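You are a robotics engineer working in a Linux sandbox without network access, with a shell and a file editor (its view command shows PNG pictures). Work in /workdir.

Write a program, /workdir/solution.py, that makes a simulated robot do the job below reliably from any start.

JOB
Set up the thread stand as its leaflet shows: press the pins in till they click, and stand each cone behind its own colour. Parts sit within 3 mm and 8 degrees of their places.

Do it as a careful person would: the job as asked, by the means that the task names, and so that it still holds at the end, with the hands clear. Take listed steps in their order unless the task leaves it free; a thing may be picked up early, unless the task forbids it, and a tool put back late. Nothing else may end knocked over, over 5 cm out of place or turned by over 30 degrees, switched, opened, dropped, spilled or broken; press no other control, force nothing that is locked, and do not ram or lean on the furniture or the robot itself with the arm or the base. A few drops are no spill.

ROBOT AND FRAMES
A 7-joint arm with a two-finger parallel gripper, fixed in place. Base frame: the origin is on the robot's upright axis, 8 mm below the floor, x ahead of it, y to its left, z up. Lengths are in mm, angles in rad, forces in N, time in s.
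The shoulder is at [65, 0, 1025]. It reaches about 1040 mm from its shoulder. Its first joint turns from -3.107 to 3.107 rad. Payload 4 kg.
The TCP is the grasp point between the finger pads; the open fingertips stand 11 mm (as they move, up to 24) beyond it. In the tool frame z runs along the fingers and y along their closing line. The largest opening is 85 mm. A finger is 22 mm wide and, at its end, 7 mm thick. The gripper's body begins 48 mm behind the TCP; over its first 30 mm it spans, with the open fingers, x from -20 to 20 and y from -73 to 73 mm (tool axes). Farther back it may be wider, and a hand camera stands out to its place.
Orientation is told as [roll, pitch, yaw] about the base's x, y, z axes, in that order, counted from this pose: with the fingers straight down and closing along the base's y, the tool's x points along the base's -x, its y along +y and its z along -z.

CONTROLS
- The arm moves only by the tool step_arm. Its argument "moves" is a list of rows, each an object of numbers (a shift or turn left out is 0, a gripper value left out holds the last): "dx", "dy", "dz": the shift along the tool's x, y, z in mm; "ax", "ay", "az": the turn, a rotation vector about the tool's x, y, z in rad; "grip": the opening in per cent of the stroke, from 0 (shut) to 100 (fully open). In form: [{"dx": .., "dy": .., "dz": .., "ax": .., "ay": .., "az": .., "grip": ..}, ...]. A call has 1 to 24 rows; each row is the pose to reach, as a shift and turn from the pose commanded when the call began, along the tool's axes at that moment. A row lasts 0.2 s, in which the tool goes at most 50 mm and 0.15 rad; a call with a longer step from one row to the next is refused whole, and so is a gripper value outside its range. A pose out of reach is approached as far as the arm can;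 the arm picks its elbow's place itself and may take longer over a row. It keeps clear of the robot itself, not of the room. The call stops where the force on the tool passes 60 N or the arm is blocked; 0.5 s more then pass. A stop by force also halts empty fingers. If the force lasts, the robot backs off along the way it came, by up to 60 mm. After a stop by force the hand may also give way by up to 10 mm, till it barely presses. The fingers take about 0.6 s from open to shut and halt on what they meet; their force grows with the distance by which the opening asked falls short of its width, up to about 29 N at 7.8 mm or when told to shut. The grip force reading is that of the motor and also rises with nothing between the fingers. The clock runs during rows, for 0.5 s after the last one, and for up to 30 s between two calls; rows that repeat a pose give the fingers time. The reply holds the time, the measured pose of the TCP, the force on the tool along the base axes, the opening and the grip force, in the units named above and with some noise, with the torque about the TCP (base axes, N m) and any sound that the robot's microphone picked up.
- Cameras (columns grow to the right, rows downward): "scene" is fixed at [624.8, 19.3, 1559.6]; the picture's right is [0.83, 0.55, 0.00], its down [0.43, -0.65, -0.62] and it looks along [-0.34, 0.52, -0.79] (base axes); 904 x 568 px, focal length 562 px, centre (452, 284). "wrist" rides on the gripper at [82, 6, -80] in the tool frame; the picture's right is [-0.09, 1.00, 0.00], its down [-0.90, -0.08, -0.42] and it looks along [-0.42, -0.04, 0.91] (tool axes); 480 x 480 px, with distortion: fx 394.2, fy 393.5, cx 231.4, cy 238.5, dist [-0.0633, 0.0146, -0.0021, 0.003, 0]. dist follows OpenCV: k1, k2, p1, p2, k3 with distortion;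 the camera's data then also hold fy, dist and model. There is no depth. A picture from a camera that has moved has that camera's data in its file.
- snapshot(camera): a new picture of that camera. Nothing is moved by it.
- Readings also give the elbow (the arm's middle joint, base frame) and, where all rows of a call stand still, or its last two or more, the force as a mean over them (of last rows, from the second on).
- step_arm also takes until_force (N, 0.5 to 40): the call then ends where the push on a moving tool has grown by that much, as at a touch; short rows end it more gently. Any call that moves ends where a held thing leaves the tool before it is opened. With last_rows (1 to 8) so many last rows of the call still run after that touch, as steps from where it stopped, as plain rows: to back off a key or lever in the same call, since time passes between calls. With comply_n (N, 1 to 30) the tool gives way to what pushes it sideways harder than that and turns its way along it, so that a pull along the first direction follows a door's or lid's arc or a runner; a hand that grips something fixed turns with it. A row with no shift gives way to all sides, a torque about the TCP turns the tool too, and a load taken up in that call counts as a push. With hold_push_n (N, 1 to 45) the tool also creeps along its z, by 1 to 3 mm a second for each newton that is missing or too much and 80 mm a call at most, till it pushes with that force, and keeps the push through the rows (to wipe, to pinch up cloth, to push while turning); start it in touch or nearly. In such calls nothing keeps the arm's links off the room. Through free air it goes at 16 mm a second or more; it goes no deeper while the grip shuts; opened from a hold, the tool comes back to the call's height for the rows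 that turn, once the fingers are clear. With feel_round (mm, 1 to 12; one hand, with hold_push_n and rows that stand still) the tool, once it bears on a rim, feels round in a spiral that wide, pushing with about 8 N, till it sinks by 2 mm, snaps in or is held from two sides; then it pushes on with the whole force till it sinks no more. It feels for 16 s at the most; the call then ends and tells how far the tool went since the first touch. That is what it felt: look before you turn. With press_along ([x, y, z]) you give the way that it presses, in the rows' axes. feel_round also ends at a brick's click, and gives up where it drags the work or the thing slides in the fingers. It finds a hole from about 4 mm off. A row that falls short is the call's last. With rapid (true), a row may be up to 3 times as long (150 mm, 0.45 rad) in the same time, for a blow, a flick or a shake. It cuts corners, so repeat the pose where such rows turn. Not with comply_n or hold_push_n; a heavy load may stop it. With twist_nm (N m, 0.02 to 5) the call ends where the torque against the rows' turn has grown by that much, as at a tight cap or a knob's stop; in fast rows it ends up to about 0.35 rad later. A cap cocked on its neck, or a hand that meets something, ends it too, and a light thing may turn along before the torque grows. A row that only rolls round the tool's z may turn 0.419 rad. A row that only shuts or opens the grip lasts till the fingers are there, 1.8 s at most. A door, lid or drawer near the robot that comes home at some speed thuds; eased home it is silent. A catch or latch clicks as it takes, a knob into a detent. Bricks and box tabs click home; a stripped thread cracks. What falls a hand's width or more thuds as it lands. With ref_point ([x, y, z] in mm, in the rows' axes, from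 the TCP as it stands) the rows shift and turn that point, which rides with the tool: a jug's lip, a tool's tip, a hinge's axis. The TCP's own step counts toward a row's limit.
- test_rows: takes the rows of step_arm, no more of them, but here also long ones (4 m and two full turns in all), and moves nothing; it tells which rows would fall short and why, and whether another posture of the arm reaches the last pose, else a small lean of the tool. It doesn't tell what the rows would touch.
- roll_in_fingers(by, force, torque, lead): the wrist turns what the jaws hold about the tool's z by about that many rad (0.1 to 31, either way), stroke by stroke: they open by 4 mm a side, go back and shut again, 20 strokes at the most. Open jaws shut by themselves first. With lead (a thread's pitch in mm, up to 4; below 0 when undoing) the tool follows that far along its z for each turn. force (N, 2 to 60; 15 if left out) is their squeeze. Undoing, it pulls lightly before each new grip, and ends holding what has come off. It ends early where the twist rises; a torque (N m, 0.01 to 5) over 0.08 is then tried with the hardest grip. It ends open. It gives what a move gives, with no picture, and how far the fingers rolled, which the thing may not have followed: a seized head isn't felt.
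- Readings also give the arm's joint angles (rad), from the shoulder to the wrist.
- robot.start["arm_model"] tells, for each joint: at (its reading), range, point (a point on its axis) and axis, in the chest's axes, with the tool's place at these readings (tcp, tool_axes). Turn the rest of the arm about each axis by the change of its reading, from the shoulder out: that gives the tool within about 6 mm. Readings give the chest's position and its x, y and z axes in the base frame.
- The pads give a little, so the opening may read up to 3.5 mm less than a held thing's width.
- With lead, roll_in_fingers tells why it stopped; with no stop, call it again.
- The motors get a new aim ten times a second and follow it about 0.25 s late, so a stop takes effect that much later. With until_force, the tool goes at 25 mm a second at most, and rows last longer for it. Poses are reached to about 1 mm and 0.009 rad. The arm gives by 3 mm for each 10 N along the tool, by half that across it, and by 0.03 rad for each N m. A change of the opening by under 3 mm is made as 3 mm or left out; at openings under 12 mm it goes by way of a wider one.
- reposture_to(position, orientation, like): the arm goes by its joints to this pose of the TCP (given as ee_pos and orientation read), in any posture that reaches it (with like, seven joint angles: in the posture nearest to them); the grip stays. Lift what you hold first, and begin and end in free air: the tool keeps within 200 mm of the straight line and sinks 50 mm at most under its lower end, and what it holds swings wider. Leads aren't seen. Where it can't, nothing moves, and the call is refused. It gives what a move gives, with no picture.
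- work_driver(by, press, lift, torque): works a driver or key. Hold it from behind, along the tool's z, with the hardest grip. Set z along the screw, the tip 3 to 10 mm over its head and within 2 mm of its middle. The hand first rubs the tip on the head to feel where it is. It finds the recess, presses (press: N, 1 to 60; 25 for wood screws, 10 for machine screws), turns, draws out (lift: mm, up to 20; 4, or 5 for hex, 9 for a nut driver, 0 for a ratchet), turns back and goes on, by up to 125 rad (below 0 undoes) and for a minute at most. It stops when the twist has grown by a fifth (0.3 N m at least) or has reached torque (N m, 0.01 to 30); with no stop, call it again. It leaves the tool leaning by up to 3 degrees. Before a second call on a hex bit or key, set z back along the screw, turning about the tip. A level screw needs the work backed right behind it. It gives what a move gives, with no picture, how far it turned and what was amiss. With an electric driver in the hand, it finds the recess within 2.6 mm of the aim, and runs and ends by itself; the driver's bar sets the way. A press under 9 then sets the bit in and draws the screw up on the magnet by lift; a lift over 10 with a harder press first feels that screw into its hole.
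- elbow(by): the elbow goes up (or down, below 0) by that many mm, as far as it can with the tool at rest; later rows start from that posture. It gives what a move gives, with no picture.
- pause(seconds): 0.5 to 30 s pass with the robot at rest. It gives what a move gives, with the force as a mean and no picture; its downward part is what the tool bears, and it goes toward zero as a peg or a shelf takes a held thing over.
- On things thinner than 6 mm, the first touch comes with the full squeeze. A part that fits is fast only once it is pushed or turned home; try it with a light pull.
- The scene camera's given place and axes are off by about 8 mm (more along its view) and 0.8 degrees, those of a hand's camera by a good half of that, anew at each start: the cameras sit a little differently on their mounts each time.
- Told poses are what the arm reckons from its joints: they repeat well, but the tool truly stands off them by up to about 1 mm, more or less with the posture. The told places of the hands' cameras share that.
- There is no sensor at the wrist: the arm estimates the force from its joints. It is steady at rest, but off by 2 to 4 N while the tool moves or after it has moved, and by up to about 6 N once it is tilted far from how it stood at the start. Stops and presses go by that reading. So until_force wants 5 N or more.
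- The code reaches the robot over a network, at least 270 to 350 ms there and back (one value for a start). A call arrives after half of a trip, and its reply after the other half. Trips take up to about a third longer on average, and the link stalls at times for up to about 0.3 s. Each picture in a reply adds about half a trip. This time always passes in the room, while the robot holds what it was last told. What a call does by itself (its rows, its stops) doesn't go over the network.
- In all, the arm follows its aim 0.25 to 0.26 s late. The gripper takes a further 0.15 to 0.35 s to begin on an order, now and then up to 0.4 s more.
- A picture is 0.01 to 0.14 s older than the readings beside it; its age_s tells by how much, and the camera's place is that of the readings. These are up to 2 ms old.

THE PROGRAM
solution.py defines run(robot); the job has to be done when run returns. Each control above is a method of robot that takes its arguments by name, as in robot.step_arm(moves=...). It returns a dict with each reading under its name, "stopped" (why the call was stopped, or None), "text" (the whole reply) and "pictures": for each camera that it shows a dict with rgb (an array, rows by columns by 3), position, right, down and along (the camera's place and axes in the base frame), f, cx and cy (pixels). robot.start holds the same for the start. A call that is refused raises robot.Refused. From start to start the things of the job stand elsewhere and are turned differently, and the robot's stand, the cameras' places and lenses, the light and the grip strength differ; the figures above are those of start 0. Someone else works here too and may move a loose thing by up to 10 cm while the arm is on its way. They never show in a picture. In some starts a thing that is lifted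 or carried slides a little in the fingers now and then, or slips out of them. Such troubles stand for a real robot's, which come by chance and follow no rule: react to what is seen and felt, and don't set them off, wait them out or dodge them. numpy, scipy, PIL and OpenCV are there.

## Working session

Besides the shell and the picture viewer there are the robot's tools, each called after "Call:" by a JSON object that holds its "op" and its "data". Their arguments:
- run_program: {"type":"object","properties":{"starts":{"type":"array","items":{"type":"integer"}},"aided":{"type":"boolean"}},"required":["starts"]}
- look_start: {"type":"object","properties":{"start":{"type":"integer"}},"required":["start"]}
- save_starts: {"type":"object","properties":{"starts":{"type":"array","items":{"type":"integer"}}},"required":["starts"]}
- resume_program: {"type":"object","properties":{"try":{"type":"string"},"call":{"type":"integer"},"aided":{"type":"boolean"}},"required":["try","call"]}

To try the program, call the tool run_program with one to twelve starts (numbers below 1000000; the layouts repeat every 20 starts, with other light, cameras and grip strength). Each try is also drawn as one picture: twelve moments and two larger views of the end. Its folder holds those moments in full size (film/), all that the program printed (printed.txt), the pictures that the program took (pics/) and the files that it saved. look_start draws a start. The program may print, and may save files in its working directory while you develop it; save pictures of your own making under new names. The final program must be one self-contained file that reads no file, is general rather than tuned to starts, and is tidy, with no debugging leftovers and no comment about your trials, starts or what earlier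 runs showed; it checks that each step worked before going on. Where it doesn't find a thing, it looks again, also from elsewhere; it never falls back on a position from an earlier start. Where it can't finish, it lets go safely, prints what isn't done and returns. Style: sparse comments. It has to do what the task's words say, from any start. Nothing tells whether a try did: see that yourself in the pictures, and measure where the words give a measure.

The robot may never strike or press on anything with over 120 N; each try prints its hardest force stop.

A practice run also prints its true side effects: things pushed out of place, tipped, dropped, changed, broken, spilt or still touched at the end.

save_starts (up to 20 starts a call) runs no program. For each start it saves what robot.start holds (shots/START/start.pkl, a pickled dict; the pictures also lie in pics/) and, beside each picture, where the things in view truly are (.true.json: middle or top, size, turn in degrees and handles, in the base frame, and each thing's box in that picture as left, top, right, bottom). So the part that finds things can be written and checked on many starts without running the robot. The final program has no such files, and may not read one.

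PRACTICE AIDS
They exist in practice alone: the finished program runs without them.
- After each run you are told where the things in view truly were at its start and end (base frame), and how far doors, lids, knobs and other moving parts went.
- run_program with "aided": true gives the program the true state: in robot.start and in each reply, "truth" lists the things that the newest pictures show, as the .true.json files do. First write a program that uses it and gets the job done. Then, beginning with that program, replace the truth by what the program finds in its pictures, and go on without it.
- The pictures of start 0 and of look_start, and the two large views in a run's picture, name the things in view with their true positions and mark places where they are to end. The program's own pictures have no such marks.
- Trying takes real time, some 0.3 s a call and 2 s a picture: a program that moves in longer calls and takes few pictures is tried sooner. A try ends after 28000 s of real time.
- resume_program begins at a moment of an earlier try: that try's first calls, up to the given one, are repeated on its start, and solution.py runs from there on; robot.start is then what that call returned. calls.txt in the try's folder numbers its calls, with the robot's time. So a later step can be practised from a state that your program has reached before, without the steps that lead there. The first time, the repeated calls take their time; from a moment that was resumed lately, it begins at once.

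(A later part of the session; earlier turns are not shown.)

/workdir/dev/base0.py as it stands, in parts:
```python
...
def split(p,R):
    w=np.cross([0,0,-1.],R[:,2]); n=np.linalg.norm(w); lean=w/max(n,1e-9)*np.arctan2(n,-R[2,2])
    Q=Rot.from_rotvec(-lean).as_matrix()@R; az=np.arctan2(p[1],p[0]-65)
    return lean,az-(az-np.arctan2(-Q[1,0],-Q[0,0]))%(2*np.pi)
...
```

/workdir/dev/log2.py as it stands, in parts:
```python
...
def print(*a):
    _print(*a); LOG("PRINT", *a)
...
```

View /workdir/runs/014_start2/film.png

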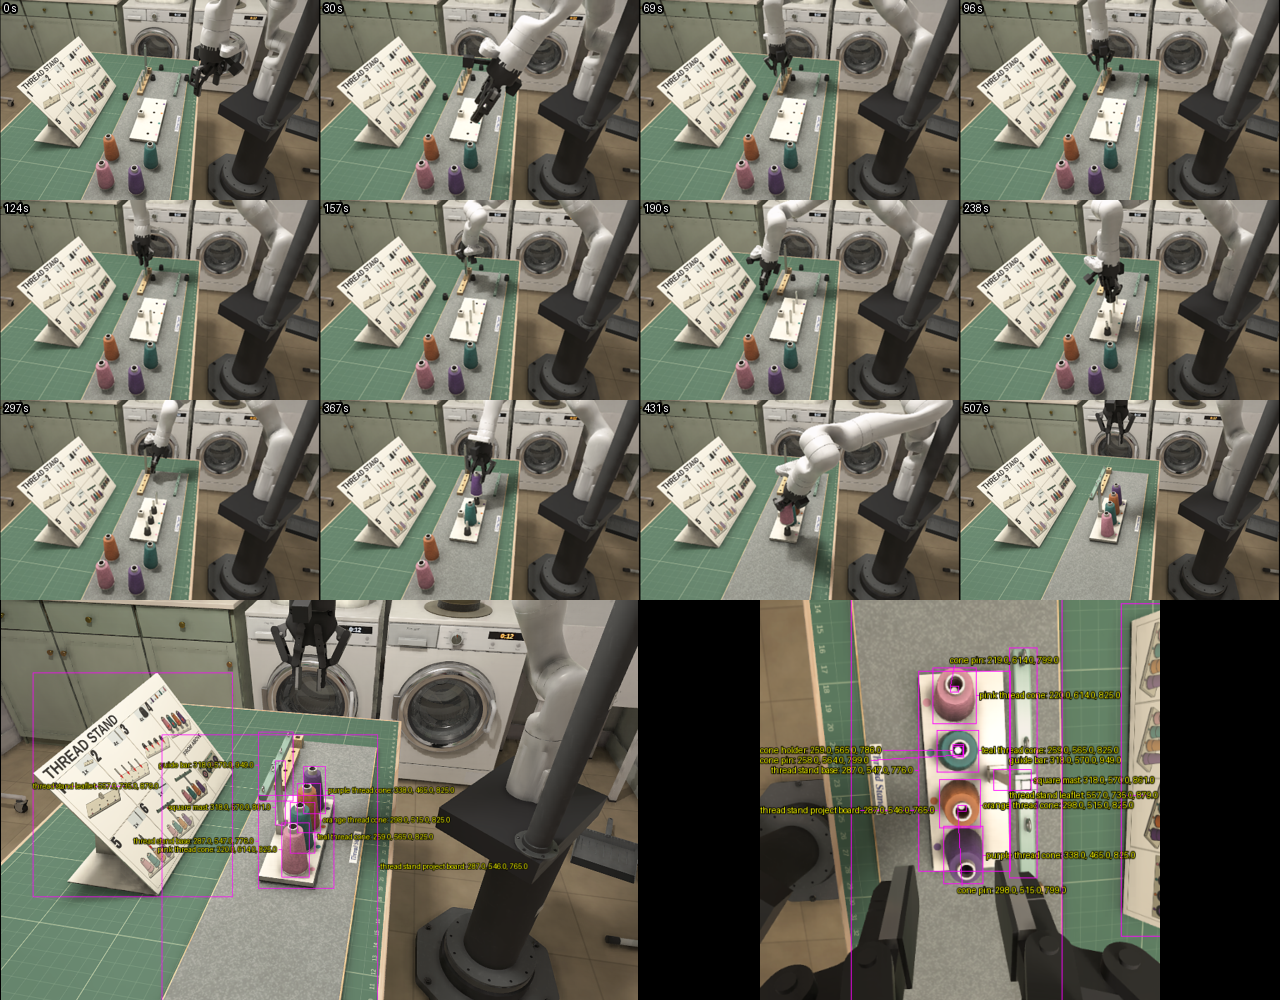

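```bash
cd /workdir; wc runs/014_start2/log.txt; cat > tmp/lg.py <<'E'
import sys,re
# compact log viewer: lg.py run from to
L=open(f'/workdir/runs/{sys.argv[1]}/log.txt').read().split('\n')
a=int(sys.argv[2]) if len(sys.argv)>2 else 0; b=int(sys.argv[3]) if len(sys.argv)>3 else a
n=-1
for l in L:
    if l.startswith('INSTALL'): n+=1
    if a<=n<=b:
        l=re.sub(r' j \[[^\]]*\]','',l)
        l=re.sub(r'np.float64\(([^)]*)\)',r'\1',l).replace('array(','(').replace('follow<','').replace(', ',',')
        l=re.sub(r' +',' ',l).replace('[ ','[')
        l=re.sub(r' o\[[^\]]*\]','',l) if 'travel' not in l else l
        l=re.sub(r"'press_along': \[[^\]]*\]",'',l)
        l=re.sub(r"the push on the tool.*?(\{|$)",r'STOP \1',l)
        print(l[:230])
E
python tmp/lg.py 014_start2 0 0; python tmp/lg.py 014_start2 4 4;  python tmp/lg.py 014_start2 8 8; python tmp/lg.py 014_start2 12 13
```

```text
  362  7308 47748 runs/014_start2/log.txt
INSTALL pin cpu 23
 travel<pick 17 t69.0 p[468.6,456.5,881.1] o[0.003,0.002,2.761] e[-0.19 0.19 -0.64] F[0.2,-1.4,-0.9] w24.4 
v012_pick
 fit pick pin score 0.60 mid [468.81 455.72 792.23] dfoot [0. -0.59 -0.09] dtop [0.02 -0.6 -0.09] tilt 0.0
 go<pick 2 t70.7 p[468.2,456.0,873.1] e[-0.61 0.29 -0.56] F[0.0,-0.1,0.0] w24.4 
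 touch<pick<install 15 {'until_force': 8} t74.5 p[468.1,455.2,821.4] e[-0.71 -0.51 -0.26] F[-0.3,-0.6,-0.3] w24.4 
 grip<pick<install 3 t76.5 p[469.2,456.0,821.8] e[0.39 0.29 0.14] F[-0.1,-1.3,0.8] w9.7 
 pick<install 5 t78.3 p[468.6,455.5,866.6] e[-0.21 -0.21 -0.06] F[0.5,-1.4,-1.3] w9.7 
 travel<put 14 t82.0 p[218.1,614.0,883.8] o[0.0,0.0,2.761] e[-0.98 -0.04 -0.93] F[-0.2,-2.5,1.1] w9.7 
v013_put
 fit check_hold pin score 0.39 mid [217.54 614.1 854.13] dfoot [-1.75 0.22 -0.23] dtop [-0.59 -0.1 -0.24] tilt 0.9
 fit check_hold pin score 0.42 mid [214.81 615.01 850.9 ] dfoot [-0.09 -0.44 -0.19] dtop [-0.91 -0.36 -0.19] tilt 0.6
 HOLD [-0.39 -0. 68.15] -> [-2.1 0.44 68.38] axis [0. 0. -1.] -> [0.02 -0. -1. ] ('cone pin',[218.0,614.0,855.0],'tilt',0,'yaw',-88.0,'truth-mine',([0.46,-0.1 , 0.87]))
 fit check_plate plate score 0.76 mid [287.49 546.61 775.98] dfoot [-0.31 -0.31 -0. ] dtop [-0.31 -0.31 -0. ] tilt 0.0
 go<put 2 t83.7 p[219.6,613.9,858.9] e[0.15 0.15 -0.66] F[1.1,-0.8,-0.1] w9.7 
 go<press_in 2 t84.9 p[219.2,614.1,843.3] e[-0.25 0.35 -0.26] F[-0.2,-2.2,0.1] w9.7 
 press_in<put<install 1 {'hold_push_n': 30,'feel_round': 4,} t89.2 p[218.9,615.0,827.5] e[0. 0. 0.] F[-0.3,-1.1,1.2] w9.7 stopped in row 1: it sank and bears again,or is held from two sides; the commanded pose i {'the tool went si
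 grip<put<install 3 t90.8 p[218.9,615.0,827.5] e[0. 0. 0.] F[-0.2,-1.4,0.6] w22.3 
 put<install 5 t92.6 p[219.0,615.2,902.2] e[0.1 0.2 -0.3] F[0.1,-0.9,-0.7] w22.3 
v014_confirm
 fit confirm pin score 0.42 mid [218.84 614.63 797.42] dfoot [0.1 0.36 -0.73] dtop [0.59 1.35 -0.74] tilt 0.8
 TRUTH seat ('cone pin',[219.0,615.0,799.0],'tilt',1,'yaw',-88.0,'truth-mine',([0.5 ,1.22,0.84]))
INSTALL holder cpu 25
 travel<pick 22 t190.2 p[488.0,531.9,834.2] o[0.0,0.262,-2.475] e[0.5 0.11 -0.7 ] F[1.3,-0.9,0.1] w43.2 
 travel<pick 1 t191.2 p[488.0,531.9,834.6] o[-0.002,0.262,-2.475] e[0.5 0.11 -0.3 ] F[1.3,-0.7,0.3] w43.2 
v024_pick
 fit pick holder score 0.50 mid [490.28 533.74 760.48] dfoot [-0.09 -0.28 0.06] dtop [-0.07 -0.3 0.06] tilt 0.1
 go<pick 2 t192.8 p[487.6,531.8,826.7] e[0.18 0.32 -0.26] F[1.1,0.0,-0.6] w43.2 
 touch<pick<install 15 {'until_force': 8} t196.6 p[488.0,531.6,774.4] e[0.58 0.12 -0.56] F[0.9,0.8,-1.0] w43.2 
 grip<pick<install 3 t198.6 p[487.8,531.5,774.8] e[0.38 0.02 -0.16] F[1.0,0.9,-1.1] w27.6 
 pick<install 5 t200.4 p[488.0,532.0,820.2] e[0.58 0.52 0.24] F[1.4,-0.6,-2.2] w27.6 
 travel<put 13 t203.9 p[217.9,610.5,912.9] o[-0.002,0.265,-1.689] e[-0.14 0.36 -0.05] F[0.6,-0.9,0.7] w27.6 
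v025_put
 fit check_hold holder score 0.51 mid [218.64 613.54 898.63] dfoot [0.24 -0.69 0.24] dtop [0.27 -0.45 0.24] tilt 0.1
 fit check_hold holder score 0.57 mid [218.84 614.28 900.2 ] dfoot [0.47 0.35 1.55] dtop [0.52 0.58 1.55] tilt 2.3
 HOLD [-4.22 -0. 28.68] -> [-4.79 0.32 28.27] axis [0.26 0. -0.97] -> [0.27 0. -0.96] ('cone holder',[219.0,613.0,899.0],'tilt',0,'yaw',-117.0,'truth-mine',([0.36,-0.54, 0.37]))
 fit check_plate plate score 0.68 mid [287.8 546.84 775.98] dfoot [0.24 0.42 0. ] dtop [0.24 0.42 0. ] tilt 0.0
 fit put pin score 0.45 mid [218.77 614.23 798.15] dfoot [0.16 -0.48 0.01] dtop [-0.11 0.4 -0.01] tilt 1.4
 go<put 2 t205.7 p[218.3,612.6,885.4] e[0.08 0.29 0.16] F[0.8,-0.3,-1.2] w27.6 
 slide_on<put 3 t207.1 p[218.4,612.8,868.8] e[0.18 0.49 -0.44] F[0.5,-1.2,-1.0] w27.6 
 touch<slide_on<put 7 {'until_force': 6} t209.3 p[218.6,613.0,857.3] e[0.38 0.69 0.06] F[0.3,-1.3,-0.2] w27.6 
 touch<slide_on<put 17 {'until_force': 8} t213.5 p[218.3,611.9,800.0] e[0.21 0.8 4.32] F[0.9,-3.7,5.8] w27.6 
 grip<put<install 3 t215.7 p[218.2,611.6,800.0] e[0.11 0.5 4.32] F[1.3,-1.0,-0.7] w41.2 
 put<install 5 t217.5 p[218.4,611.8,871.0] e[0.31 0.7 0.32] F[0.9,-0.7,-1.6] w41.2 
v026_confirm
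 fit confirm holder score 0.61 mid [218.74 614.12 784.86] dfoot [-0.23 0.16 -0.76] dtop [0.23 0.19 -0.76] tilt 0.9
 TRUTH seat ('cone holder',[219.0,615.0,786.0],'tilt',0,'yaw',-117.0,'truth-mine',([0.25,1.05,0.38]))
INSTALL cone cpu 29
 travel<pick 14 t317.9 p[109.9,685.2,896.2] o[-0.002,0.255,-2.48] e[0.22 -0.32 -0.94] F[-0.2,-1.5,0.6] w56.4 
v036_pick
 fit pick cone score 0.48 mid [112.1 687.6 806.89] dfoot [-0.2 -0.4 -0.32] dtop [-0.21 0.05 -0.32] tilt 0.5
 go<pick 2 t319.6 p[110.0,685.1,888.3] e[0.52 -0.37 -0.53] F[-0.7,-1.9,1.2] w56.4 
 touch<pick<install 15 {'until_force': 8} t323.4 p[109.9,685.5,836.5] e[0.42 0.03 -0.33] F[0.5,0.3,1.0] w56.4 
 grip<pick<install 3 t325.4 p[109.9,685.6,836.9] e[0.42 0.13 0.07] F[0.5,0.4,0.9] w42.1 
 pick<install 5 t327.2 p[109.7,685.7,881.9] e[0.22 0.23 0.07] F[1.3,-1.2,-2.1] w42.1 
 travel<put 11 t330.3 p[256.0,562.4,967.5] o[0.0,0.26,-2.475] e[0.31 0.55 0.32] F[1.0,-1.6,-1.4] w42.1 
v037_put
 fit check_hold cone score 0.36 mid [258.29 564.41 936.76] dfoot [-0.42 -0.6 -0.28] dtop [-0.45 -0.57 -0.28] tilt 0.0
 fit check_hold cone score 0.39 mid [258.17 564.27 936.57] dfoot [-0.35 -0.65 -0.73] dtop [-0.58 -0.67 -0.73] tilt 0.1
 HOLD [-18.51 0. 81. ] -> [-19.26 0.22 81.09] axis [0.26 -0. -0.97] -> [0.26 -0. -0.97] ('teal thread cone',[259.0,565.0,937.0],'tilt',0,'yaw',150.0,'truth-mine',([0.71,0.59,0.24]))
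 fit check_plate plate score 0.77 mid [287.6 546.74 775.98] dfoot [-0.16 0.13 -0. ] dtop [-0.16 0.13 -0. ] tilt 0.0
 go<put 2 t332.1 p[255.9,562.8,940.1] e[-0.08 0.23 0.06] F[0.6,0.3,-2.9] w42.1 
 slide_on<put 3 t333.5 p[256.3,563.1,923.9] e[0.32 0.53 -0.14] F[0.6,0.6,-1.2] w42.1 
 touch<slide_on<put 7 {'until_force': 6} t335.7 p[256.2,563.5,911.3] e[0.22 0.93 -0.74] F[-0.1,-1.4,-0.5] w42.1 
 touch<slide_on<put 17 {'until_force': 8} t339.9 p[256.6,563.6,854.3] e[0.62 1.03 3.84] F[0.5,-2.1,6.5] w42.1 
 grip<put<install 3 t342.1 p[256.5,563.6,854.3] e[0.52 1.03 3.84] F[0.9,-1.3,0.1] w55.7 
 put<install 5 t343.9 p[256.2,563.0,925.9] e[0.22 0.43 0.44] F[0.1,-0.2,-2.7] w55.7 
v038_confirm
 fit confirm cone score 0.51 mid [258.96 565.18 824.79] dfoot [0.45 0.83 0.59] dtop [1.35 1.59 0.59] tilt 0.6
 TRUTH seat ('teal thread cone',[259.0,565.0,825.0],'tilt',0,'yaw',150.0,'truth-mine',([0.95,1.02,0.81]))
INSTALL mast cpu 31
 travel<pick 18 t446.1 p[585.1,322.2,962.3] o[0.0,0.262,-2.534] e[0.48 0.09 0.02] F[0.9,0.1,0.6] w26.5 
v048_pick
 fit pick mast score 0.58 mid [587.46 324.24 843.48] dfoot [-0.18 0.1 0.05] dtop [-0.3 0.14 0.05] tilt 0.1
 go<pick 2 t447.8 p[584.2,322.2,953.9] e[-0.12 -0.07 -0.42] F[1.4,-1.1,-0.7] w26.5 
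 touch<pick<install 15 {'until_force': 8} t451.6 p[584.6,322.6,902.2] e[0.28 0.33 -0.12] F[0.1,-1.2,-0.3] w26.5 
 grip<pick<install 3 t453.4 p[584.5,322.5,902.1] e[0.18 0.23 -0.22] F[0.1,-1.4,-0.4] w11.5 
 pick<install 5 t455.2 p[584.6,322.2,947.5] e[0.28 -0.07 0.18] F[0.3,-0.5,-1.8] w11.5 
 travel<put 18 t459.7 p[328.4,550.2,992.3] o[-0.002,0.258,-2.475] e[0.07 -0.33 -0.16] F[0.2,0.1,-0.8] w11.5 
v049_put
 fit check_hold mast score 0.58 mid [331.14 551.99 934.16] dfoot [-0.27 -0.96 0.48] dtop [-0.11 -0.43 0.48] tilt 0.1
 fit check_hold mast score 0.58 mid [331.09 551.95 934.04] dfoot [0.81 -0.09 2.43] dtop [1.34 0.69 2.43] tilt 0.1
 HOLD [-34.99 -0. 144.16] -> [-35.65 0.58 143.49] axis [0.26 0. -0.97] -> [0.26 -0. -0.97] ('square mast',[331.0,552.0,934.0],'tilt',0,'yaw',128.0,'truth-mine',([-0.14, 0.01,-0.16]))
 fit check_plate plate score 0.71 mid [287.76 546.82 775.98] dfoot [-0.05 0.21 -0. ] dtop [-0.05 0.21 -0. ] tilt 0.0
 go<put 2 t461.4 p[314.6,568.4,966.0] e[-0.23 -0.13 0.02] F[-0.5,-1.3,-1.4] w11.5 
 slide_on<put 3 t462.8 p[315.0,568.0,950.1] e[0.17 -0.53 0.12] F[0.1,0.9,-1.7] w11.5 
 touch<slide_on<put 7 {'until_force': 6} t465.0 p[315.0,568.4,937.9] e[0.17 -0.13 -0.08] F[-0.6,-1.4,-0.4] w11.5 
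 touch<slide_on<put 9 {'until_force': 8} t467.6 p[314.8,568.6,919.5] e[-0.03 0.07 4.52] F[-1.3,-1.0,5.2] w11.5 
 grip<put<install 3 t469.9 p[314.8,568.4,919.6] e[-0.03 -0.13 4.62] F[-0.1,0.5,-0.3] w24.8 
 put<install 5 t471.6 p[315.6,568.5,990.1] e[0.77 -0.03 0.12] F[0.5,-1.7,-1.5] w24.8 
v050_confirm
 fit confirm mast score 0.56 mid [317.31 569.93 859.35] dfoot [0.14 -0.29 -1.48] dtop [-0.15 0. -1.49] tilt 0.1
 TRUTH seat ('square mast',[318.0,570.0,861.0],'tilt',0,'yaw',128.0,'truth-mine',([0.68,-0.08, 0.16]))
INSTALL bar cpu 32
 travel<pick 22 t477.5 p[399.1,266.1,842.5] o[0.0,0.267,-0.927] e[0.43 0.28 -0.29] F[-1.2,-2.0,-1.3] w32.9 
 travel<pick 1 t478.5 p[399.1,266.1,842.8] o[0.0,0.267,-0.927] e[0.43 0.28 0.01] F[-1.3,-1.9,-1.3] w32.9 
v051_pick
 fit pick bar score 0.65 mid [396.74 269.47 760.29] dfoot [0.27 0.61 0.22] dtop [0.28 0.61 0.22] tilt 0.4
 go<pick 2 t480.1 p[399.4,266.2,835.2] e[0.44 -0.23 0.19] F[-0.5,-2.2,-0.6] w32.9 
 touch<pick<install 15 {'until_force': 8} t483.9 p[399.1,266.2,783.0] e[0.14 -0.23 -0.01] F[-0.2,-2.0,-0.8] w32.9 
 grip<pick<install 3 t486.0 p[399.1,266.2,783.1] e[0.14 -0.23 0.09] F[-0.2,-1.7,-0.9] w17.7 
 pick<install 5 t487.8 p[398.9,266.7,828.4] e[-0.06 0.27 0.39] F[0.4,-2.0,-2.1] w17.7 
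 travel<put 16 t491.8 p[302.0,553.9,1026.5] o[-0.004,0.26,-0.904] e[-0.42 0.46 0.33] F[0.0,-3.1,-1.0] w17.7 
v052_put
 fit check_hold bar score 0.57 mid [300.03 556.41 1003.87] dfoot [0.36 -0.08 0.15] dtop [0.35 -0.07 0.15] tilt 0.1
 fit check_hold bar score 0.56 mid [300.26 556.11 1003.24] dfoot [-0.55 1.07 1.9 ] dtop [-0.43 0.91 1.9 ] tilt 0.3
 HOLD [-3.99 0. 30.06] -> [-4.22 0.24 29.84] axis [0.26 -0. -0.97] -> [0.26 -0. -0.97] ('guide bar',[300.0,557.0,1011.0],'tilt',1,'yaw',-52.0,'truth-mine',([-0.03, 0.59, 7.13]))
 fit check_plate plate score 0.78 mid [287.69 546.65 775.98] dfoot [-0.07 -0.17 -0. ] dtop [-0.07 -0.17 -0. ] tilt 0.0
 fit put mast score 0.58 mid [317.66 570.34 860.83] dfoot [0.34 0.33 -0.01] dtop [0.64 -0.1 -0.01] tilt 0.0
 go<put 2 t493.6 p[320.1,567.0,1000.3] e[0.38 -0.29 -0.14] F[-0.2,-1.9,-0.8] w17.7 
 slide_on<put 3 t495.0 p[320.3,567.4,985.0] e[0.58 0.11 0.56] F[-0.5,-0.4,-2.1] w17.7 
 touch<slide_on<put 7 {'until_force': 6} t497.2 p[320.3,567.5,972.6] e[0.58 0.21 0.16] F[-1.3,-1.1,0.4] w17.7 
 touch<slide_on<put 7 {'until_force': 8} t499.4 p[320.0,567.7,964.6] e[0.69 0.77 3.58] F[-1.8,-1.9,3.4] w17.7 
 grip<put<install 3 t501.4 p[320.1,567.7,964.6] e[0.79 0.77 3.58] F[-1.4,-1.9,-0.5] w30.4 
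 put<install 5 t503.2 p[318.9,567.4,1036.6] e[-0.41 0.47 0.58] F[-0.2,-1.1,-1.1] w30.4 
v053_confirm
 fit confirm bar score 0.67 mid [318.21 569.96 942.13] dfoot [0.89 0.02 -0.2 ] dtop [1.03 0.08 -0.2 ] tilt 0.6
 TRUTH seat ('guide bar',[318.0,570.0,949.0],'tilt',0,'yaw',-52.0,'truth-mine',([0.75,0.09,6.67]))
 travel<look 7 t506.0 p[288.0,511.3,1112.1] o[0.004,0.297,-0.904] e[0.16 0.17 0.19] F[0.9,-0.8,-1.8] w30.4 
v054_assemble
```

```bash
cd /workdir && grep -n "INSTALL\|PRINT" runs/014_start9/log.txt runs/014_start12/log.txt | cut -c1-120; grep -h "heard" runs/014_start*/log.txt | sed 's/.*{.the tool/{/' | cut -c1-150
```

```text
runs/014_start9/log.txt:35:INSTALL pin cpu 25
runs/014_start9/log.txt:57:INSTALL pin cpu 25
runs/014_start9/log.txt:79:INSTALL pin cpu 26
runs/014_start9/log.txt:101:INSTALL pin cpu 26
runs/014_start9/log.txt:123:INSTALL holder cpu 27
runs/014_start9/log.txt:147:INSTALL holder cpu 28
runs/014_start9/log.txt:172:INSTALL holder cpu 29
runs/014_start9/log.txt:223:PRINT Trying again: the holder did not go onto its seat.
runs/014_start9/log.txt:248:INSTALL holder cpu 30
runs/014_start9/log.txt:272:INSTALL cone cpu 31
runs/014_start9/log.txt:295:INSTALL cone cpu 32
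runs/014_start9/log.txt:318:INSTALL cone cpu 32
runs/014_start9/log.txt:342:INSTALL cone cpu 33
runs/014_start9/log.txt:365:INSTALL mast cpu 34
runs/014_start9/log.txt:393:INSTALL bar cpu 34
runs/014_start9/log.txt:400:PRINT Trying again: the fingers missed the bar.
runs/014_start9/log.txt:411:PRINT Trying again: the hand cannot get at the bar.
runs/014_start9/log.txt:414:PRINT Trying again: the hand cannot get at the bar.
runs/014_start9/log.txt:417:PRINT Trying again: the hand cannot get at the bar.
runs/014_start12/log.txt:35:INSTALL pin cpu 25
runs/014_start12/log.txt:57:INSTALL pin cpu 25
runs/014_start12/log.txt:79:INSTALL pin cpu 25
runs/014_start12/log.txt:101:INSTALL pin cpu 26
runs/014_start12/log.txt:123:INSTALL holder cpu 26
runs/014_start12/log.txt:130:PRINT Trying again: the fingers missed the holder.
runs/014_start12/log.txt:195:INSTALL holder cpu 29
runs/014_start12/log.txt:220:INSTALL holder cpu 30
runs/014_start12/log.txt:248:INSTALL holder cpu 31
runs/014_start12/log.txt:272:INSTALL cone cpu 32
runs/014_start12/log.txt:295:INSTALL cone cpu 33
runs/014_start12/log.txt:318:INSTALL cone cpu 33
runs/014_start12/log.txt:341:INSTALL cone cpu 34
runs/014_start12/log.txt:364:INSTALL mast cpu 34
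runs/014_start12/log.txt:387:INSTALL bar cpu 35
{ went since the f': [-0.4, 0.9, -6.2], 'heard': 'snap'}
{ went since the f': [-0.1, 0.4, -11.2], 'heard': 'snap'}
{ went since the f': [0.0, 0.1, -17.5], 'heard': 'snap'}
{ went since the f': [-0.1, 0.8, -11.1], 'heard': 'snap'}
{ went since the f': [0.7, 1.0, -4.8], 'heard': 'snap'}
{ went since the f': [0.2, 0.8, -10.5], 'heard': 'snap'}
{ went since the f': [0.7, 0.9, -10.5], 'heard': 'snap'}
{ went since the f': [2.3, -0.3, -11.3], 'heard': 'snap'}
{ went since the f': [-0.3, 0.1, -36.2], 'heard': 'snap'}
{ went since the f': [-0.6, -0.5, -36.4], 'heard': 'snap'}
{ went since the f': [-0.1, -0.2, -35.6], 'heard': 'snap'}
{ went since the f': [-0.5, 0.1, -36.6], 'heard': 'snap'}
```

View /workdir/runs/014_start9/film.png

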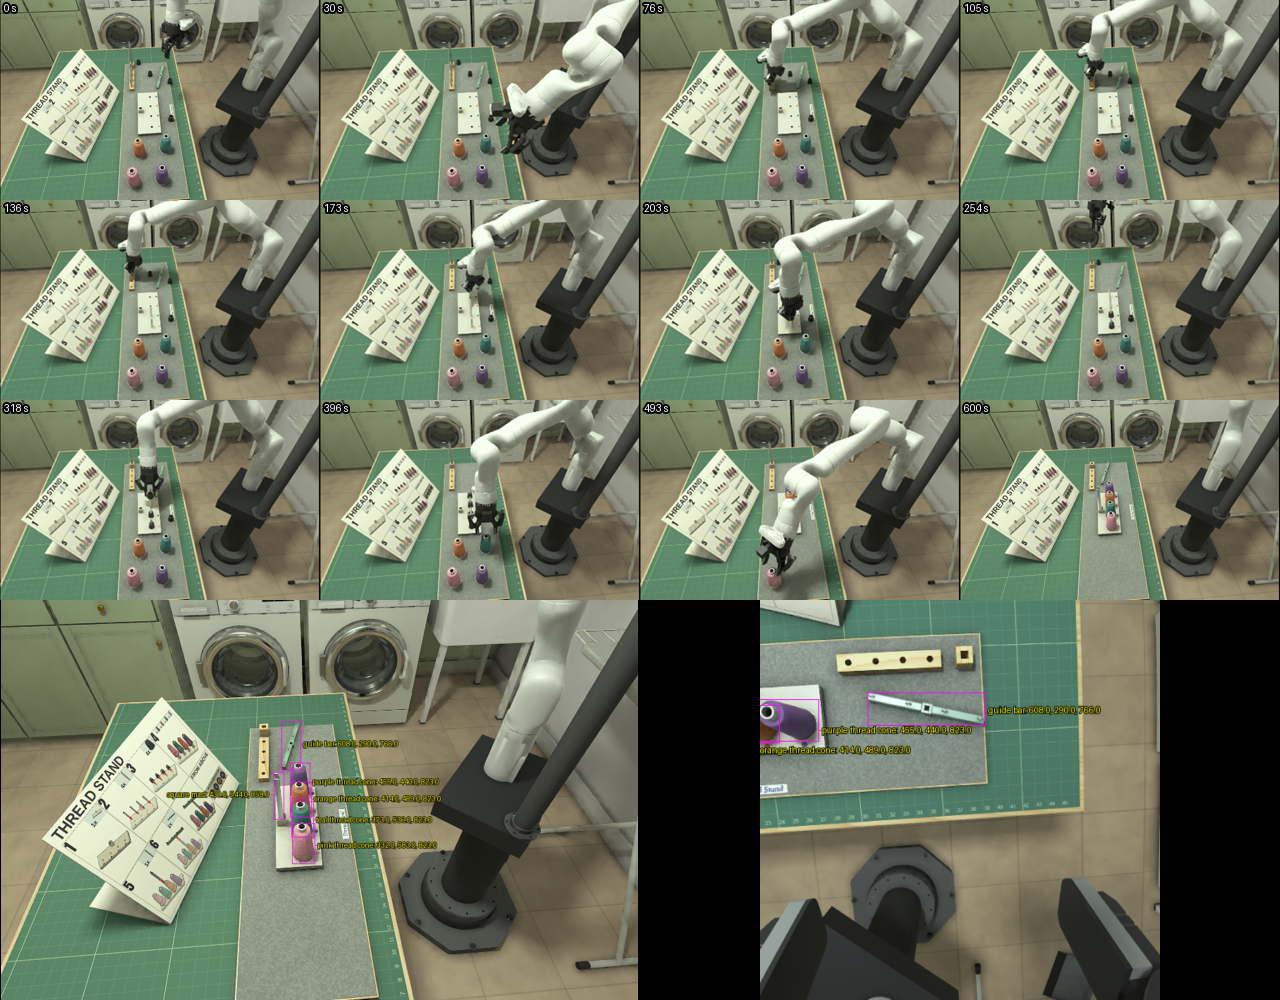

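```bash
cd /workdir && python tmp/lg.py 014_start9 6 6 | awk 'NR<=22 || NR>48'; python tmp/lg.py 014_start9 13 13; python tmp/lg.py 014_start12 0 0 | tail -12;  python tmp/lg.py 014_start12 4 4 | head -40
```

```text
INSTALL holder cpu 29
 travel<pick 22 t253.7 p[700.1,240.8,1010.7] o[0.0,-0.262,1.243] e[0.73 -1.04 -0.2 ] F[-1.3,0.3,0.3] w43.5 
 travel<pick 7 t255.9 p[699.6,241.6,843.1] o[0.0,-0.262,1.244] e[0.23 -0.24 0.2 ] F[0.7,0.1,0.9] w43.5 
v030_pick
 fit pick holder score 0.52 mid [700.65 246.19 768.42] dfoot [0.12 0.92 0. ] dtop [0.11 0.92 0. ] tilt 0.0
 go<pick 2 t257.7 p[700.1,243.0,835.1] e[0.63 0.24 0.2 ] F[-0.4,-0.5,0.6] w43.5 
 touch<pick<install 15 {'until_force': 8} t261.5 p[699.7,242.4,782.9] e[0.23 -0.36 -0. ] F[0.8,-1.6,2.2] w43.5 
 grip<pick<install 3 t263.4 p[699.7,242.4,783.1] e[0.23 -0.36 0.2 ] F[0.8,-1.5,2.1] w27.3 
 pick<install 5 t265.2 p[700.4,243.0,828.6] e[0.93 0.24 0.7 ] F[-1.3,-1.1,-0.7] w27.3 
 travel<put 21 t270.4 p[415.3,483.5,913.5] o[0.003,-0.264,2.288] e[0.17 -0.83 0.52] F[-1.2,-0.1,0.8] w26.5 
v031_put
 fit check_hold holder score 0.30 mid [413.27 485.58 898.98] dfoot [0.49 -0.81 -0.02] dtop [0.49 -0.78 -0.02] tilt 0.2
 fit check_hold holder score 0.44 mid [411.62 487.57 896.24] dfoot [0.61 -0.81 0.71] dtop [0.64 -0.84 0.71] tilt 0.5
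 HOLD [3.75 0. 29.03] -> [2.75 0.08 32.16] axis [-0.26 -0. -0.97] -> [-0.25 -0. -0.97] ('cone holder',[414.0,486.0,896.0],'tilt',1,'yaw',-153.0,'truth-mine',([2.38,-1.57,-0.24]))
 fit check_plate plate score 0.68 mid [401.16 519.58 775.74] dfoot [-0.04 0.38 0. ] dtop [-0.04 0.38 0. ] tilt 0.0
 fit put pin score 0.50 mid [412.84 487.63 797.73] dfoot [0.04 0.19 0. ] dtop [-0.91 -0. 0.01] tilt 0.2
 go<put 2 t272.2 p[416.4,483.5,888.0] e[-0.02 -0.23 0.23] F[-0.7,-0.6,0.7] w26.5 
 slide_on<put 3 t273.6 p[416.2,483.0,872.3] e[-0.22 -0.73 0.53] F[-0.4,-0.8,0.2] w26.5 
 touch<slide_on<put 7 {'until_force': 6} t275.9 p[416.7,483.8,867.2] e[0.28 0.07 0. ] F[0.4,-1.1,0.9] w26.5 stopped in row 7: the force on the tool changed by as much as was asked; the commanded pos 
 slide_on<put 3 t277.4 p[418.2,483.4,871.1] e[0.58 -0.33 -0.67] F[0.0,-1.7,-0.2] w26.5 
 touch<slide_on<put 7 {'until_force': 6} t279.4 p[418.3,484.1,867.0] e[0.68 0.37 0. ] F[-0.6,-1.5,1.5] w26.5 stopped in row 6: the force on the tool changed by as much as was asked; the commanded pos 
 slide_on<put 3 t280.9 p[416.9,484.4,871.8] e[-0.12 -0.37 0.03] F[0.4,-1.7,-0.3] w26.5 
 touch<slide_on<put 7 {'until_force': 6} t328.7 p[418.2,480.5,866.8] e[1.07 -1.04 0. ] F[-0.1,-1.4,2.2] w26.5 stopped in row 6: the force on the tool changed by as much as was asked; the commanded pos 
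 slide_on<put 3 t330.1 p[419.1,480.7,871.8] e[0.82 -1.67 0.03] F[-0.6,-0.9,-0.6] w26.5 
 touch<slide_on<put 7 {'until_force': 6} t332.1 p[419.5,481.3,866.8] e[1.22 -1.07 0. ] F[-0.5,-1.2,1.2] w26.5 stopped in row 6: the force on the tool changed by as much as was asked; the commanded pos 
PRINT Trying again: the holder did not go onto its seat.
 recover<install 4 t333.8 p[419.7,481.0,921.2] e[1.42 -1.37 -0.6 ] F[-0.8,-1.2,-1.5] w26.5 
 travel<put 3 t335.3 p[417.2,481.9,915.6] o[0.002,-0.256,2.288] e[1.08 -1.7 -0.18] F[0.1,-2.2,-0.1] w26.5 
 go<travel 2 t336.5 p[416.2,483.7,915.8] o[0.002,-0.256,2.288] e[0.08 0.1 0.02] F[0.4,-2.6,-0.1] w26.5 
v032_put
 fit check_hold holder score 0.46 mid [412.28 487.73 897.52] dfoot [-0.34 0.45 -0.72] dtop [-0.25 0.34 -0.72] tilt 0.4
 fit check_hold holder score 0.42 mid [412.7 487.12 898.37] dfoot [0.52 -0.66 0.4 ] dtop [0.46 -0.59 0.4 ] tilt 2.0
 HOLD [2.75 0.08 32.16] -> [2.39 0.04 33. ] axis [-0.25 -0. -0.97] -> [-0.25 -0. -0.97] ('cone holder',[415.0,486.0,899.0],'tilt',3,'yaw',-153.0,'truth-mine',([2.72,-1.73, 1.48]))
 fit check_plate plate score 0.69 mid [401.37 519.28 775.74] dfoot [0.2 -0.3 0. ] dtop [0.2 -0.3 0. ] tilt 0.0
 fit put pin score 0.45 mid [413.32 488.85 797.71] dfoot [0.06 0.18 0. ] dtop [0.9 2.25 -0.04] tilt 1.8
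 go<put 2 t338.5 p[417.6,485.4,888.8] e[0.04 -0.24 0.31] F[-0.9,-1.0,-0.1] w26.5 
 slide_on<put 3 t339.9 p[418.1,486.0,872.6] e[0.54 0.36 0.11] F[-0.2,-0.6,0.8] w26.5 
 touch<slide_on<put 7 {'until_force': 6} t342.3 p[418.4,486.2,867.0] e[0.84 0.56 0. ] F[-0.3,-0.9,1.8] w26.5 stopped in row 7: the force on the tool changed by as much as was asked; the commanded pos 
 slide_on<put 3 t343.7 p[418.7,485.4,872.0] e[-0.06 -0.24 -0.49] F[-1.3,-0.8,0.1] w26.5 
 touch<slide_on<put 7 {'until_force': 6} t345.8 p[419.4,486.2,867.0] e[0.64 0.56 0. ] F[-1.0,-0.2,2.3] w26.5 stopped in row 6: the force on the tool changed by as much as was asked; the commanded pos 
 slide_on<put 3 t347.2 p[418.4,486.7,872.2] e[0.24 0.02 -0.29] F[-0.3,-0.8,-0.4] w26.5 
 touch<slide_on<put 7 {'until_force': 6} t349.4 p[418.4,486.7,866.8] e[0.24 0.02 0. ] F[-0.7,-0.7,1.5] w26.5 stopped in row 6: the force on the tool changed by as much as was asked; the commanded pos 
 slide_on<put 3 t350.8 p[417.2,487.0,872.5] e[0.24 0.32 0.01] F[-0.7,-0.6,0.4] w26.5 
 touch<slide_on<put 7 {'until_force': 6} t353.1 p[416.9,486.8,860.4] e[-0.06 0.12 -0.09] F[-1.3,-0.7,2.4] w26.5 
 touch<slide_on<put 17 {'until_force': 8} t357.3 p[416.0,484.2,802.6] e[-0.27 0.7 3.07] F[-2.7,-0.7,7.0] w26.5 
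 grip<put<install 3 t359.6 p[416.0,484.2,802.5] e[-0.27 0.7 2.97] F[-0.3,-1.1,1.5] w40.0 
 put<install 5 t361.4 p[416.7,483.7,874.6] e[0.43 0.2 0.07] F[-1.4,-1.7,0.3] w40.0 
v033_confirm
 fit confirm holder score 0.44 mid [413.44 487.14 785.24] dfoot [0.44 -0.11 -0.06] dtop [1. -0.29 -0.07] tilt 1.2
 TRUTH seat ('cone holder',[414.0,487.0,785.0],'tilt',0,'yaw',-153.0,'truth-mine',([1.28,-0.34,-0.3 ]))
INSTALL bar cpu 34
 travel<pick 21 t562.8 p[516.0,260.7,842.7] o[-0.03,0.267,-1.119] e[-0.21 0.41 -0.47] F[0.2,-2.3,2.2] w32.4 
v053_pick
 fit pick bar score 0.68 mid [514.38 263.42 760.88] dfoot [0.36 0.02 -0.15] dtop [0.35 0.04 -0.14] tilt 1.7
 go<pick 2 t564.5 p[516.5,260.7,835.1] e[-0.05 0.35 0.07] F[-0.7,-2.0,2.7] w32.4 
 touch<pick<install 15 {'until_force': 8} t568.4 p[516.5,260.7,782.6] e[-0.05 0.35 -0.43] F[-0.2,-1.8,0.7] w32.4 
 grip<pick<install 3 t570.2 p[516.8,260.8,782.9] e[0.25 0.45 -0.13] F[-0.1,-1.7,0.8] w0.0 
PRINT Trying again: the fingers missed the bar.
 grip<recover<install 3 t572.0 p[516.8,260.9,782.9] e[0.25 0.55 -0.13] F[-0.3,-1.9,0.8] w10.0 
 recover<install 4 t573.8 p[516.6,260.5,838.4] e[0.05 0.15 0.37] F[-0.5,-1.7,0.1] w10.0 
 grip<seek<recover 3 t576.0 p[516.6,260.6,838.1] e[0.05 0.25 0.07] F[-0.5,-1.6,0.3] w85.3 
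 travel<look 20 t581.0 p[390.9,287.7,1036.0] o[0.002,0.305,-2.424] e[-0.17 0.55 -0.6 ] F[-1.1,-0.6,0.4] w85.3 
v054_seek
 travel<look 5 t583.4 p[513.1,292.0,1036.7] o[0.0,0.304,-2.424] e[-0.26 -0.41 0.1 ] F[-1.5,-1.1,-0.5] w85.3 
v055_seek
 travel<look 5 t585.8 p[491.2,172.0,1036.6] o[0.0,0.305,-2.424] e[-0.44 0.04 0. ] F[-1.2,-1.1,-0.3] w85.3 
v056_seek
 FOUND bar [381.25 261.87 740.12] 0.44 tilt 12
PRINT Trying again: the hand cannot get at the bar.
 grip<recover<install 3 t591.8 p[491.3,172.4,1036.5] e[-0.34 0.44 -0.1 ] F[-1.3,-1.2,-0.2] w85.3 
 recover<install 4 t593.4 p[490.9,172.1,1091.8] e[-0.74 0.14 0.2 ] F[-0.4,-1.4,-0.5] w85.3 
PRINT Trying again: the hand cannot get at the bar.
 grip<recover<install 3 t594.8 p[490.6,172.0,1091.0] e[-1.04 0.04 -0.6 ] F[-0.3,-1.5,-0.6] w85.3 
 recover<install 4 t596.5 p[490.7,172.1,1146.2] e[-0.94 0.14 -0.4 ] F[-0.8,-0.8,-0.2] w85.3 
PRINT Trying again: the hand cannot get at the bar.
 grip<recover<install 3 t597.9 p[490.5,172.0,1146.4] e[-1.14 0.04 -0.2 ] F[-0.7,-0.7,-0.1] w85.3 
 recover<install 4 t599.5 p[490.5,172.1,1201.5] e[-1.14 0.14 -0.1 ] F[-1.7,-1.5,-0.2] w85.3 

 fit check_hold pin score 0.47 mid [233.54 514.8 850.79] dfoot [0.79 -1.21 -0.27] dtop [0.33 -0.25 -0.28] tilt 0.5
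 fit check_hold pin score 0.47 mid [232.96 516.67 855.27] dfoot [0.22 0.25 0.35] dtop [0.15 0.52 0.35] tilt 0.9
 HOLD [-0.39 0. 67.77] -> [-1.77 0.42 68.04] axis [-0. -0. -1.] -> [0.01 -0. -1. ] ('cone pin',[234.0,515.0,852.0],'tilt',0,'yaw',109.0,'truth-mine',([0.46,0.2 ,1.21]))
 fit check_plate plate score 0.75 mid [308.91 458.04 772.58] dfoot [0.02 -0.23 0. ] dtop [0.02 -0.23 0. ] tilt 0.0
 go<put 2 t84.4 p[232.8,515.7,856.0] e[0.19 0.34 0.1 ] F[-0.6,1.4,1.2] w9.2 
 go<press_in 2 t85.8 p[232.6,515.2,839.7] e[-0.01 -0.16 -0.2 ] F[1.8,-0.1,0.3] w9.2 
 press_in<put<install 1 {'hold_push_n': 30,'feel_round': 4,} t89.7 p[232.4,516.3,822.2] e[0. 0. 0.] F[1.6,-1.3,-0.4] w9.2 stopped in row 1: it sank and bears again,or is held from two sides; the commanded pose i {'the tool went si
 grip<put<install 3 t91.5 p[231.8,517.2,823.2] e[-0.6 0.9 1. ] F[1.6,-0.5,0.2] w22.0 
 put<install 5 t93.3 p[232.7,517.0,898.7] e[0.3 0.7 1.5] F[2.2,-0.2,0.7] w22.0 
v014_confirm
 fit confirm pin score 0.54 mid [232.97 515.4 792.92] dfoot [0.07 0.07 -1.43] dtop [-0.35 1.53 -1.45] tilt 1.2
 TRUTH seat ('cone pin',[233.0,515.0,795.0],'tilt',1,'yaw',109.0,'truth-mine',([-0.1 , 0.4 , 0.64]))
INSTALL holder cpu 26
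 travel<pick 11 t177.6 p[512.1,217.5,839.2] o[0.0,0.0,-1.291] e[0.32 0.42 -1.26] F[-0.7,-0.2,1.2] w42.0 
v024_pick
 fit pick holder score 0.60 mid [511.23 217.43 765.45] dfoot [-0.57 0.34 -0.07] dtop [-0.56 0.38 -0.07] tilt 0.1
 go<pick 2 t179.5 p[511.7,217.4,831.1] e[0.48 -0.06 -1.29] F[1.4,-1.3,1.9] w42.0 
 touch<pick<install 15 {'until_force': 8} t183.3 p[511.7,217.5,779.2] e[0.48 0.04 -1.19] F[0.1,-2.3,1.2] w42.0 
 grip<pick<install 3 t185.1 p[511.8,217.5,779.6] e[0.58 0.04 -0.79] F[0.1,-2.4,1.2] w0.0 
PRINT Trying again: the fingers missed the holder.
 grip<recover<install 3 t186.9 p[511.8,217.5,779.6] e[0.58 0.04 -0.79] F[0.1,-2.3,1.2] w9.9 
 recover<install 4 t188.5 p[511.4,217.9,834.7] e[0.18 0.44 -0.69] F[0.7,-0.8,0.2] w9.9 
 grip<seek<recover 3 t190.9 p[511.2,217.9,834.1] e[-0.02 0.44 -1.29] F[0.8,-0.9,0.3] w84.8 
 travel<look 18 t195.4 p[413.0,233.9,1025.4] o[0.0,0.304,-2.342] e[0.67 0.37 -0.85] F[2.5,0.7,0.9] w84.8 
v025_seek
 travel<look 5 t197.8 p[533.7,248.1,1025.2] o[0.0,0.302,-2.342] e[1. -0.47 -1.05] F[0.5,0.0,1.2] w84.8 
 go<travel 2 t199.1 p[533.3,249.3,1026.6] o[-0.003,0.295,-2.342] e[0.6 0.73 0.35] F[1.4,0.5,0.6] w84.8 
v026_seek
 travel<look 5 t201.5 p[520.0,128.3,1026.3] o[-0.003,0.295,-2.342] e[-0.95 0.47 0.05] F[1.5,2.1,-0.3] w84.8 
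v027_seek
 FOUND holder [436.84 238.13 765.3 ] 0.74 tilt 0
 travel<pick 19 t208.3 p[387.2,535.8,840.7] o[0.0,-0.002,-2.346] e[-0.59 0.12 0.32] F[1.7,-0.6,0.6] w42.8 
v028_pick
 fit pick holder score 0.54 mid [388.29 535.88 765.38] dfoot [0.47 0.2 -0.05] dtop [0.5 0.23 -0.05] tilt 0.1
 go<pick 2 t210.0 p[387.9,536.7,832.8] e[-0.4 0.79 0.47] F[1.0,-0.4,0.8] w42.8 
 touch<pick<install 15 {'until_force': 8} t213.8 p[387.8,536.4,779.9] e[-0.5 0.49 -0.43] F[1.5,0.4,0.9] w42.8 
 grip<pick<install 3 t215.8 p[387.9,536.6,780.3] e[-0.4 0.69 -0.03] F[1.5,0.4,1.0] w27.6 
 pick<install 5 t217.6 p[387.5,536.5,826.4] e[-0.8 0.59 1.07] F[1.8,0.1,1.3] w27.6 
 travel<put 13 t221.1 p[232.7,515.8,910.8] o[-0.002,0.0,-1.559] e[-0.02 0.79 0.83] F[1.9,-2.2,0.2] w27.6 
v029_put
 fit check_hold holder score 0.53 mid [232.65 515.19 895.26] dfoot [0.21 -0.8 -0.25] dtop [0.19 -0.65 -0.25] tilt 0.2
 fit check_hold holder score 0.54 mid [232.69 514.8 894.89] dfoot [0.23 0.12 1.21] dtop [0.21 1.29 1.23] tilt 0.4
 HOLD [-0.2 0. 29.13] -> [-1. 0.2 29.38] axis [-0. -0. -1.] -> [0. -0. -1.] ('cone holder',[233.0,515.0,896.0],'tilt',0,'yaw',-114.0,'truth-mine',([0.35,-0.19, 0.74]))
 fit check_plate plate score 0.72 mid [308.77 458.3 772.58] dfoot [0.26 0.09 0. ] dtop [0.26 0.09 0. ] tilt 0.0
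 fit put pin score 0.56 mid [232.86 515.49 794.35] dfoot [-0.07 0.02 -0.01] dtop [0. 0.28 -0.01] tilt 1.3
 go<put 2 t222.9 p[232.4,517.8,882.3] e[-0.09 0.59 0.69] F[1.0,-0.5,-0.2] w27.6 
 slide_on<put 3 t224.3 p[232.0,517.4,866.0] e[-0.49 0.19 0.39] F[0.7,-0.6,0.7] w27.6 
 touch<slide_on<put 7 {'until_force': 6} t226.4 p[232.0,518.7,861.6] e[-0.49 1.49 0. ] F[1.6,0.0,0.7] w27.6 stopped in row 7: the force on the tool changed by as much as was asked; the commanded pos 
 slide_on<put 3 t227.8 p[233.3,518.5,866.0] e[-0.39 1.29 0.39] F[-1.0,0.6,0.1] w27.6 
 touch<slide_on<put 7 {'until_force': 6} t229.8 p[233.6,518.7,861.7] e[-0.09 1.49 0. ] F[-1.0,1.4,2.4] w27.6 stopped in row 5: the force on the tool changed by as much as was asked; the commanded pos 
 slide_on<put 3 t231.2 p[233.2,518.9,865.2] e[0.11 0.65 -0.41] F[-0.4,1.9,1.1] w27.6 
 touch<slide_on<put 7 {'until_force': 6} t233.2 p[233.2,519.8,861.8] e[0.11 1.55 0. ] F[1.1,1.0,1.2] w27.6 stopped in row 6: the force on the tool changed by as much as was asked; the commanded pos 
```

```bash
cd /workdir && cat dev/tv.py; cat dev/t9.py dev/t7.py
```

```text
import pickle,glob,sys,os,time
for f in sorted(glob.glob('/workdir/src/p[1-6]_*.py')): exec(compile(open(f).read(),f,'exec'))
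np.set_printoptions(precision=2,suppress=True,linewidth=170)
def rot_of(o): return Rotation.from_euler('xyz',o).as_matrix()@DOWN
def loadv(run,pat,fix=np.zeros(6)):
    out=[]
    for f in sorted(glob.glob(f'/workdir/runs/{run}/{pat}.pkl')):
        r,l=pickle.load(open(f,'rb')); pic=r['pictures']['wrist']; V=View(pic); R=rot_of(l['orientation'])
        V=View(pic,fix,(R.T@(V.eye-l['ee_pos']),R.T@V.R),l['opening']); V.truth=r.get('truth'); V.name=os.path.basename(f)[:-4]; out.append(V)
    return out
def crop(V,parts,size=400,others=(),gamma=0.7,pad=14,around=None):
    px=[V.outline(p,others)[1] for p in parts]; a=np.vstack(px) if around is None else V.project(around)
    if len(a)==0: return np.zeros((size,size,3),'u1')
    c=(a.min(0)+a.max(0))/2; h=(a.max(0)-a.min(0)).max()/2+pad; k=size/2/h
    M=np.array([[k,0,size/2-k*c[0]],[0,k,size/2-k*c[1]]])
    im=cv2.warpAffine((255*(V.rgb/255)**gamma)[...,::-1].copy(),M,(size,size),flags=cv2.INTER_CUBIC).clip(0,255).astype('u1')
    for q,col in zip(px,itertools.cycle([(0,0,255),(255,255,0),(0,255,255)])):
        for u in q@M[:,:2].T+M[:,2]: cv2.circle(im,(int(u[0]*8),int(u[1]*8)),7,col,-1,cv2.LINE_AA,3)
    cv2.putText(im,'%s %.2f'%(getattr(V,'name',''),parts[0].score),(3,12),0,0.4,(0,255,255),1)
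    return im
def mont(ims,cols,out='/workdir/tmp/a.png'):
    ims=list(ims)
    while len(ims)%cols: ims.append(ims[0]*0)
    cv2.imwrite(out,np.vstack([np.hstack(ims[i:i+cols]) for i in range(0,len(ims),cols)]))
def load(run,pat,fix=None):
    out=[]
    for f in sorted(glob.glob(f'/workdir/runs/{run}/{pat}.pkl')):
        r,l,st=pickle.load(open(f,'rb'))
        V=View(r['pictures']['wrist'],st['fix'] if fix is None else fix,st['mount'],l['opening']); V.truth=r.get('truth'); V.name=os.path.basename(f)[:-4]; V.st=st; V.reading=l
        V.parts=[Part(*p) for p in st['parts']]; V.held=st['held'] and Part(*st['held']); out.append(V)
    return out
def full(V,parts=(),size=480,label=''):
    im=np.ascontiguousarray(V.rgb[...,::-1].astype('u1'))
    for p in parts:
        for u in V.outline(p)[1]: cv2.circle(im,(int(u[0]*8),int(u[1]*8)),6,(0,0,255),-1,cv2.LINE_AA,3)
    im=cv2.resize(im,(size,size),interpolation=cv2.INTER_AREA); cv2.putText(im,label+V.name,(3,12),0,0.4,(0,255,255),1); return im
from t7 import *
class Rb: pass
for s in sys.argv[1:]:
    r=Rb(); r.start=pickle.load(open(f'/workdir/shots/{s}/start.pkl','rb')); j=Job(r); b=j.bench=j.arm.bench=bench(s); A=j.arm; t=time.time(); o=[]
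    A.pose=(b.rack.at([400,0,320]),attitude(0,.3,heading(b.rack.R[:,0])-1.57))
    for kind,spot in [('pin',h-Z*12) for h in HOLES]+[('holder',h) for h in HOLES]+[('cone',h) for h in HOLES[[1,2,3,0]]]+[('mast',[0,39,18]),('bar',[0,39,188])]:
        try:
            part=j.choose(kind,None) if kind!='cone' else min((p for p in b.parts if p.kind==kind and not p.seated),key=lambda p:norm(p.p-A.shoulder)); seat=j.seat(kind,spot)
            op,g=j.best_grasp(part,seat)
        except Trouble as e: o.append(str(e)); continue
        r1=A.route(A.pose,raised(g,60),op); held=part.seen_from(*g); b.parts.remove(part); gap=b.gaps([g],op)[0]
        c,p=j.best_put(held,seat,op,g,held); r2=A.route(raised(g,45),raised(p,KIT[kind].travel+45),KIT[kind].width,held)
        o.append('%s L%.0f g%.0f/%.0f r%s/%s'%(kind[0],np.degrees(np.arctan2(held.R[0,2],-held.R[2,2])),gap,b.gaps([p],op)[0],r1 and len(r1),r2 and len(r2)))
        seat.seated=True; b.parts.append(seat); A.pose=raised(p,75)
    print(s,' | '.join(o),'%.0fs'%(time.time()-t))
from t5 import *
def bench(s):
    P,bd,felt=pickle.load(open(f'/workdir/tmp/bench{s}.pkl','rb')); b=Bench(); P=[Part(*p) for p in P]; b.plate,b.rack=P[:2]; b.parts=P[2:]; b.backdrop=bd; b.felt=felt; b.unexplored=0; return b
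if __name__=='__main__':
  print(np.mean([[b.plate.local(p.middle) for p in b.parts[:4]] for b in map(bench,(2,4,5,6,7,11,14,15,16,17,18,19))],0))
  print([b.plate.local(b.parts[-1].middle) for b in map(bench,(2,16,19,3,41))])
  ims=[]
  for s in (3,):
    b=bench(s); b.parts=b.parts[:13]
    Vs=load(f'012_start{s}','v*overview') if s in(7,18) else loadv(f'005_start{s}','sur[0-5]',pickle.load(open(f'/workdir/runs/005_start{s}/calib.pkl','rb'))[0])
    t=[t for t in truths(Vs) if t['kind']=='mast'][0]
    for g in standing_guesses('mast',Vs,b,(-480,520,-200,200),5):
        p=settle(g,Vs,b); c=colour_of(g,Vs,b); print(s,'%.0f %.2f'%(norm(g.p[:2]-t['centre'][:2]),p.score),c,suits('mast',c))
    g.p[:2]=t['centre'][:2]; g.p[2]=b.rack.p[2]; p=settle(g,Vs,b); print('true',p.score,b.rack.local(p.p)); ims+=[crop(V,[p],300) for V in Vs[3:]]
  mont(ims,6)
```

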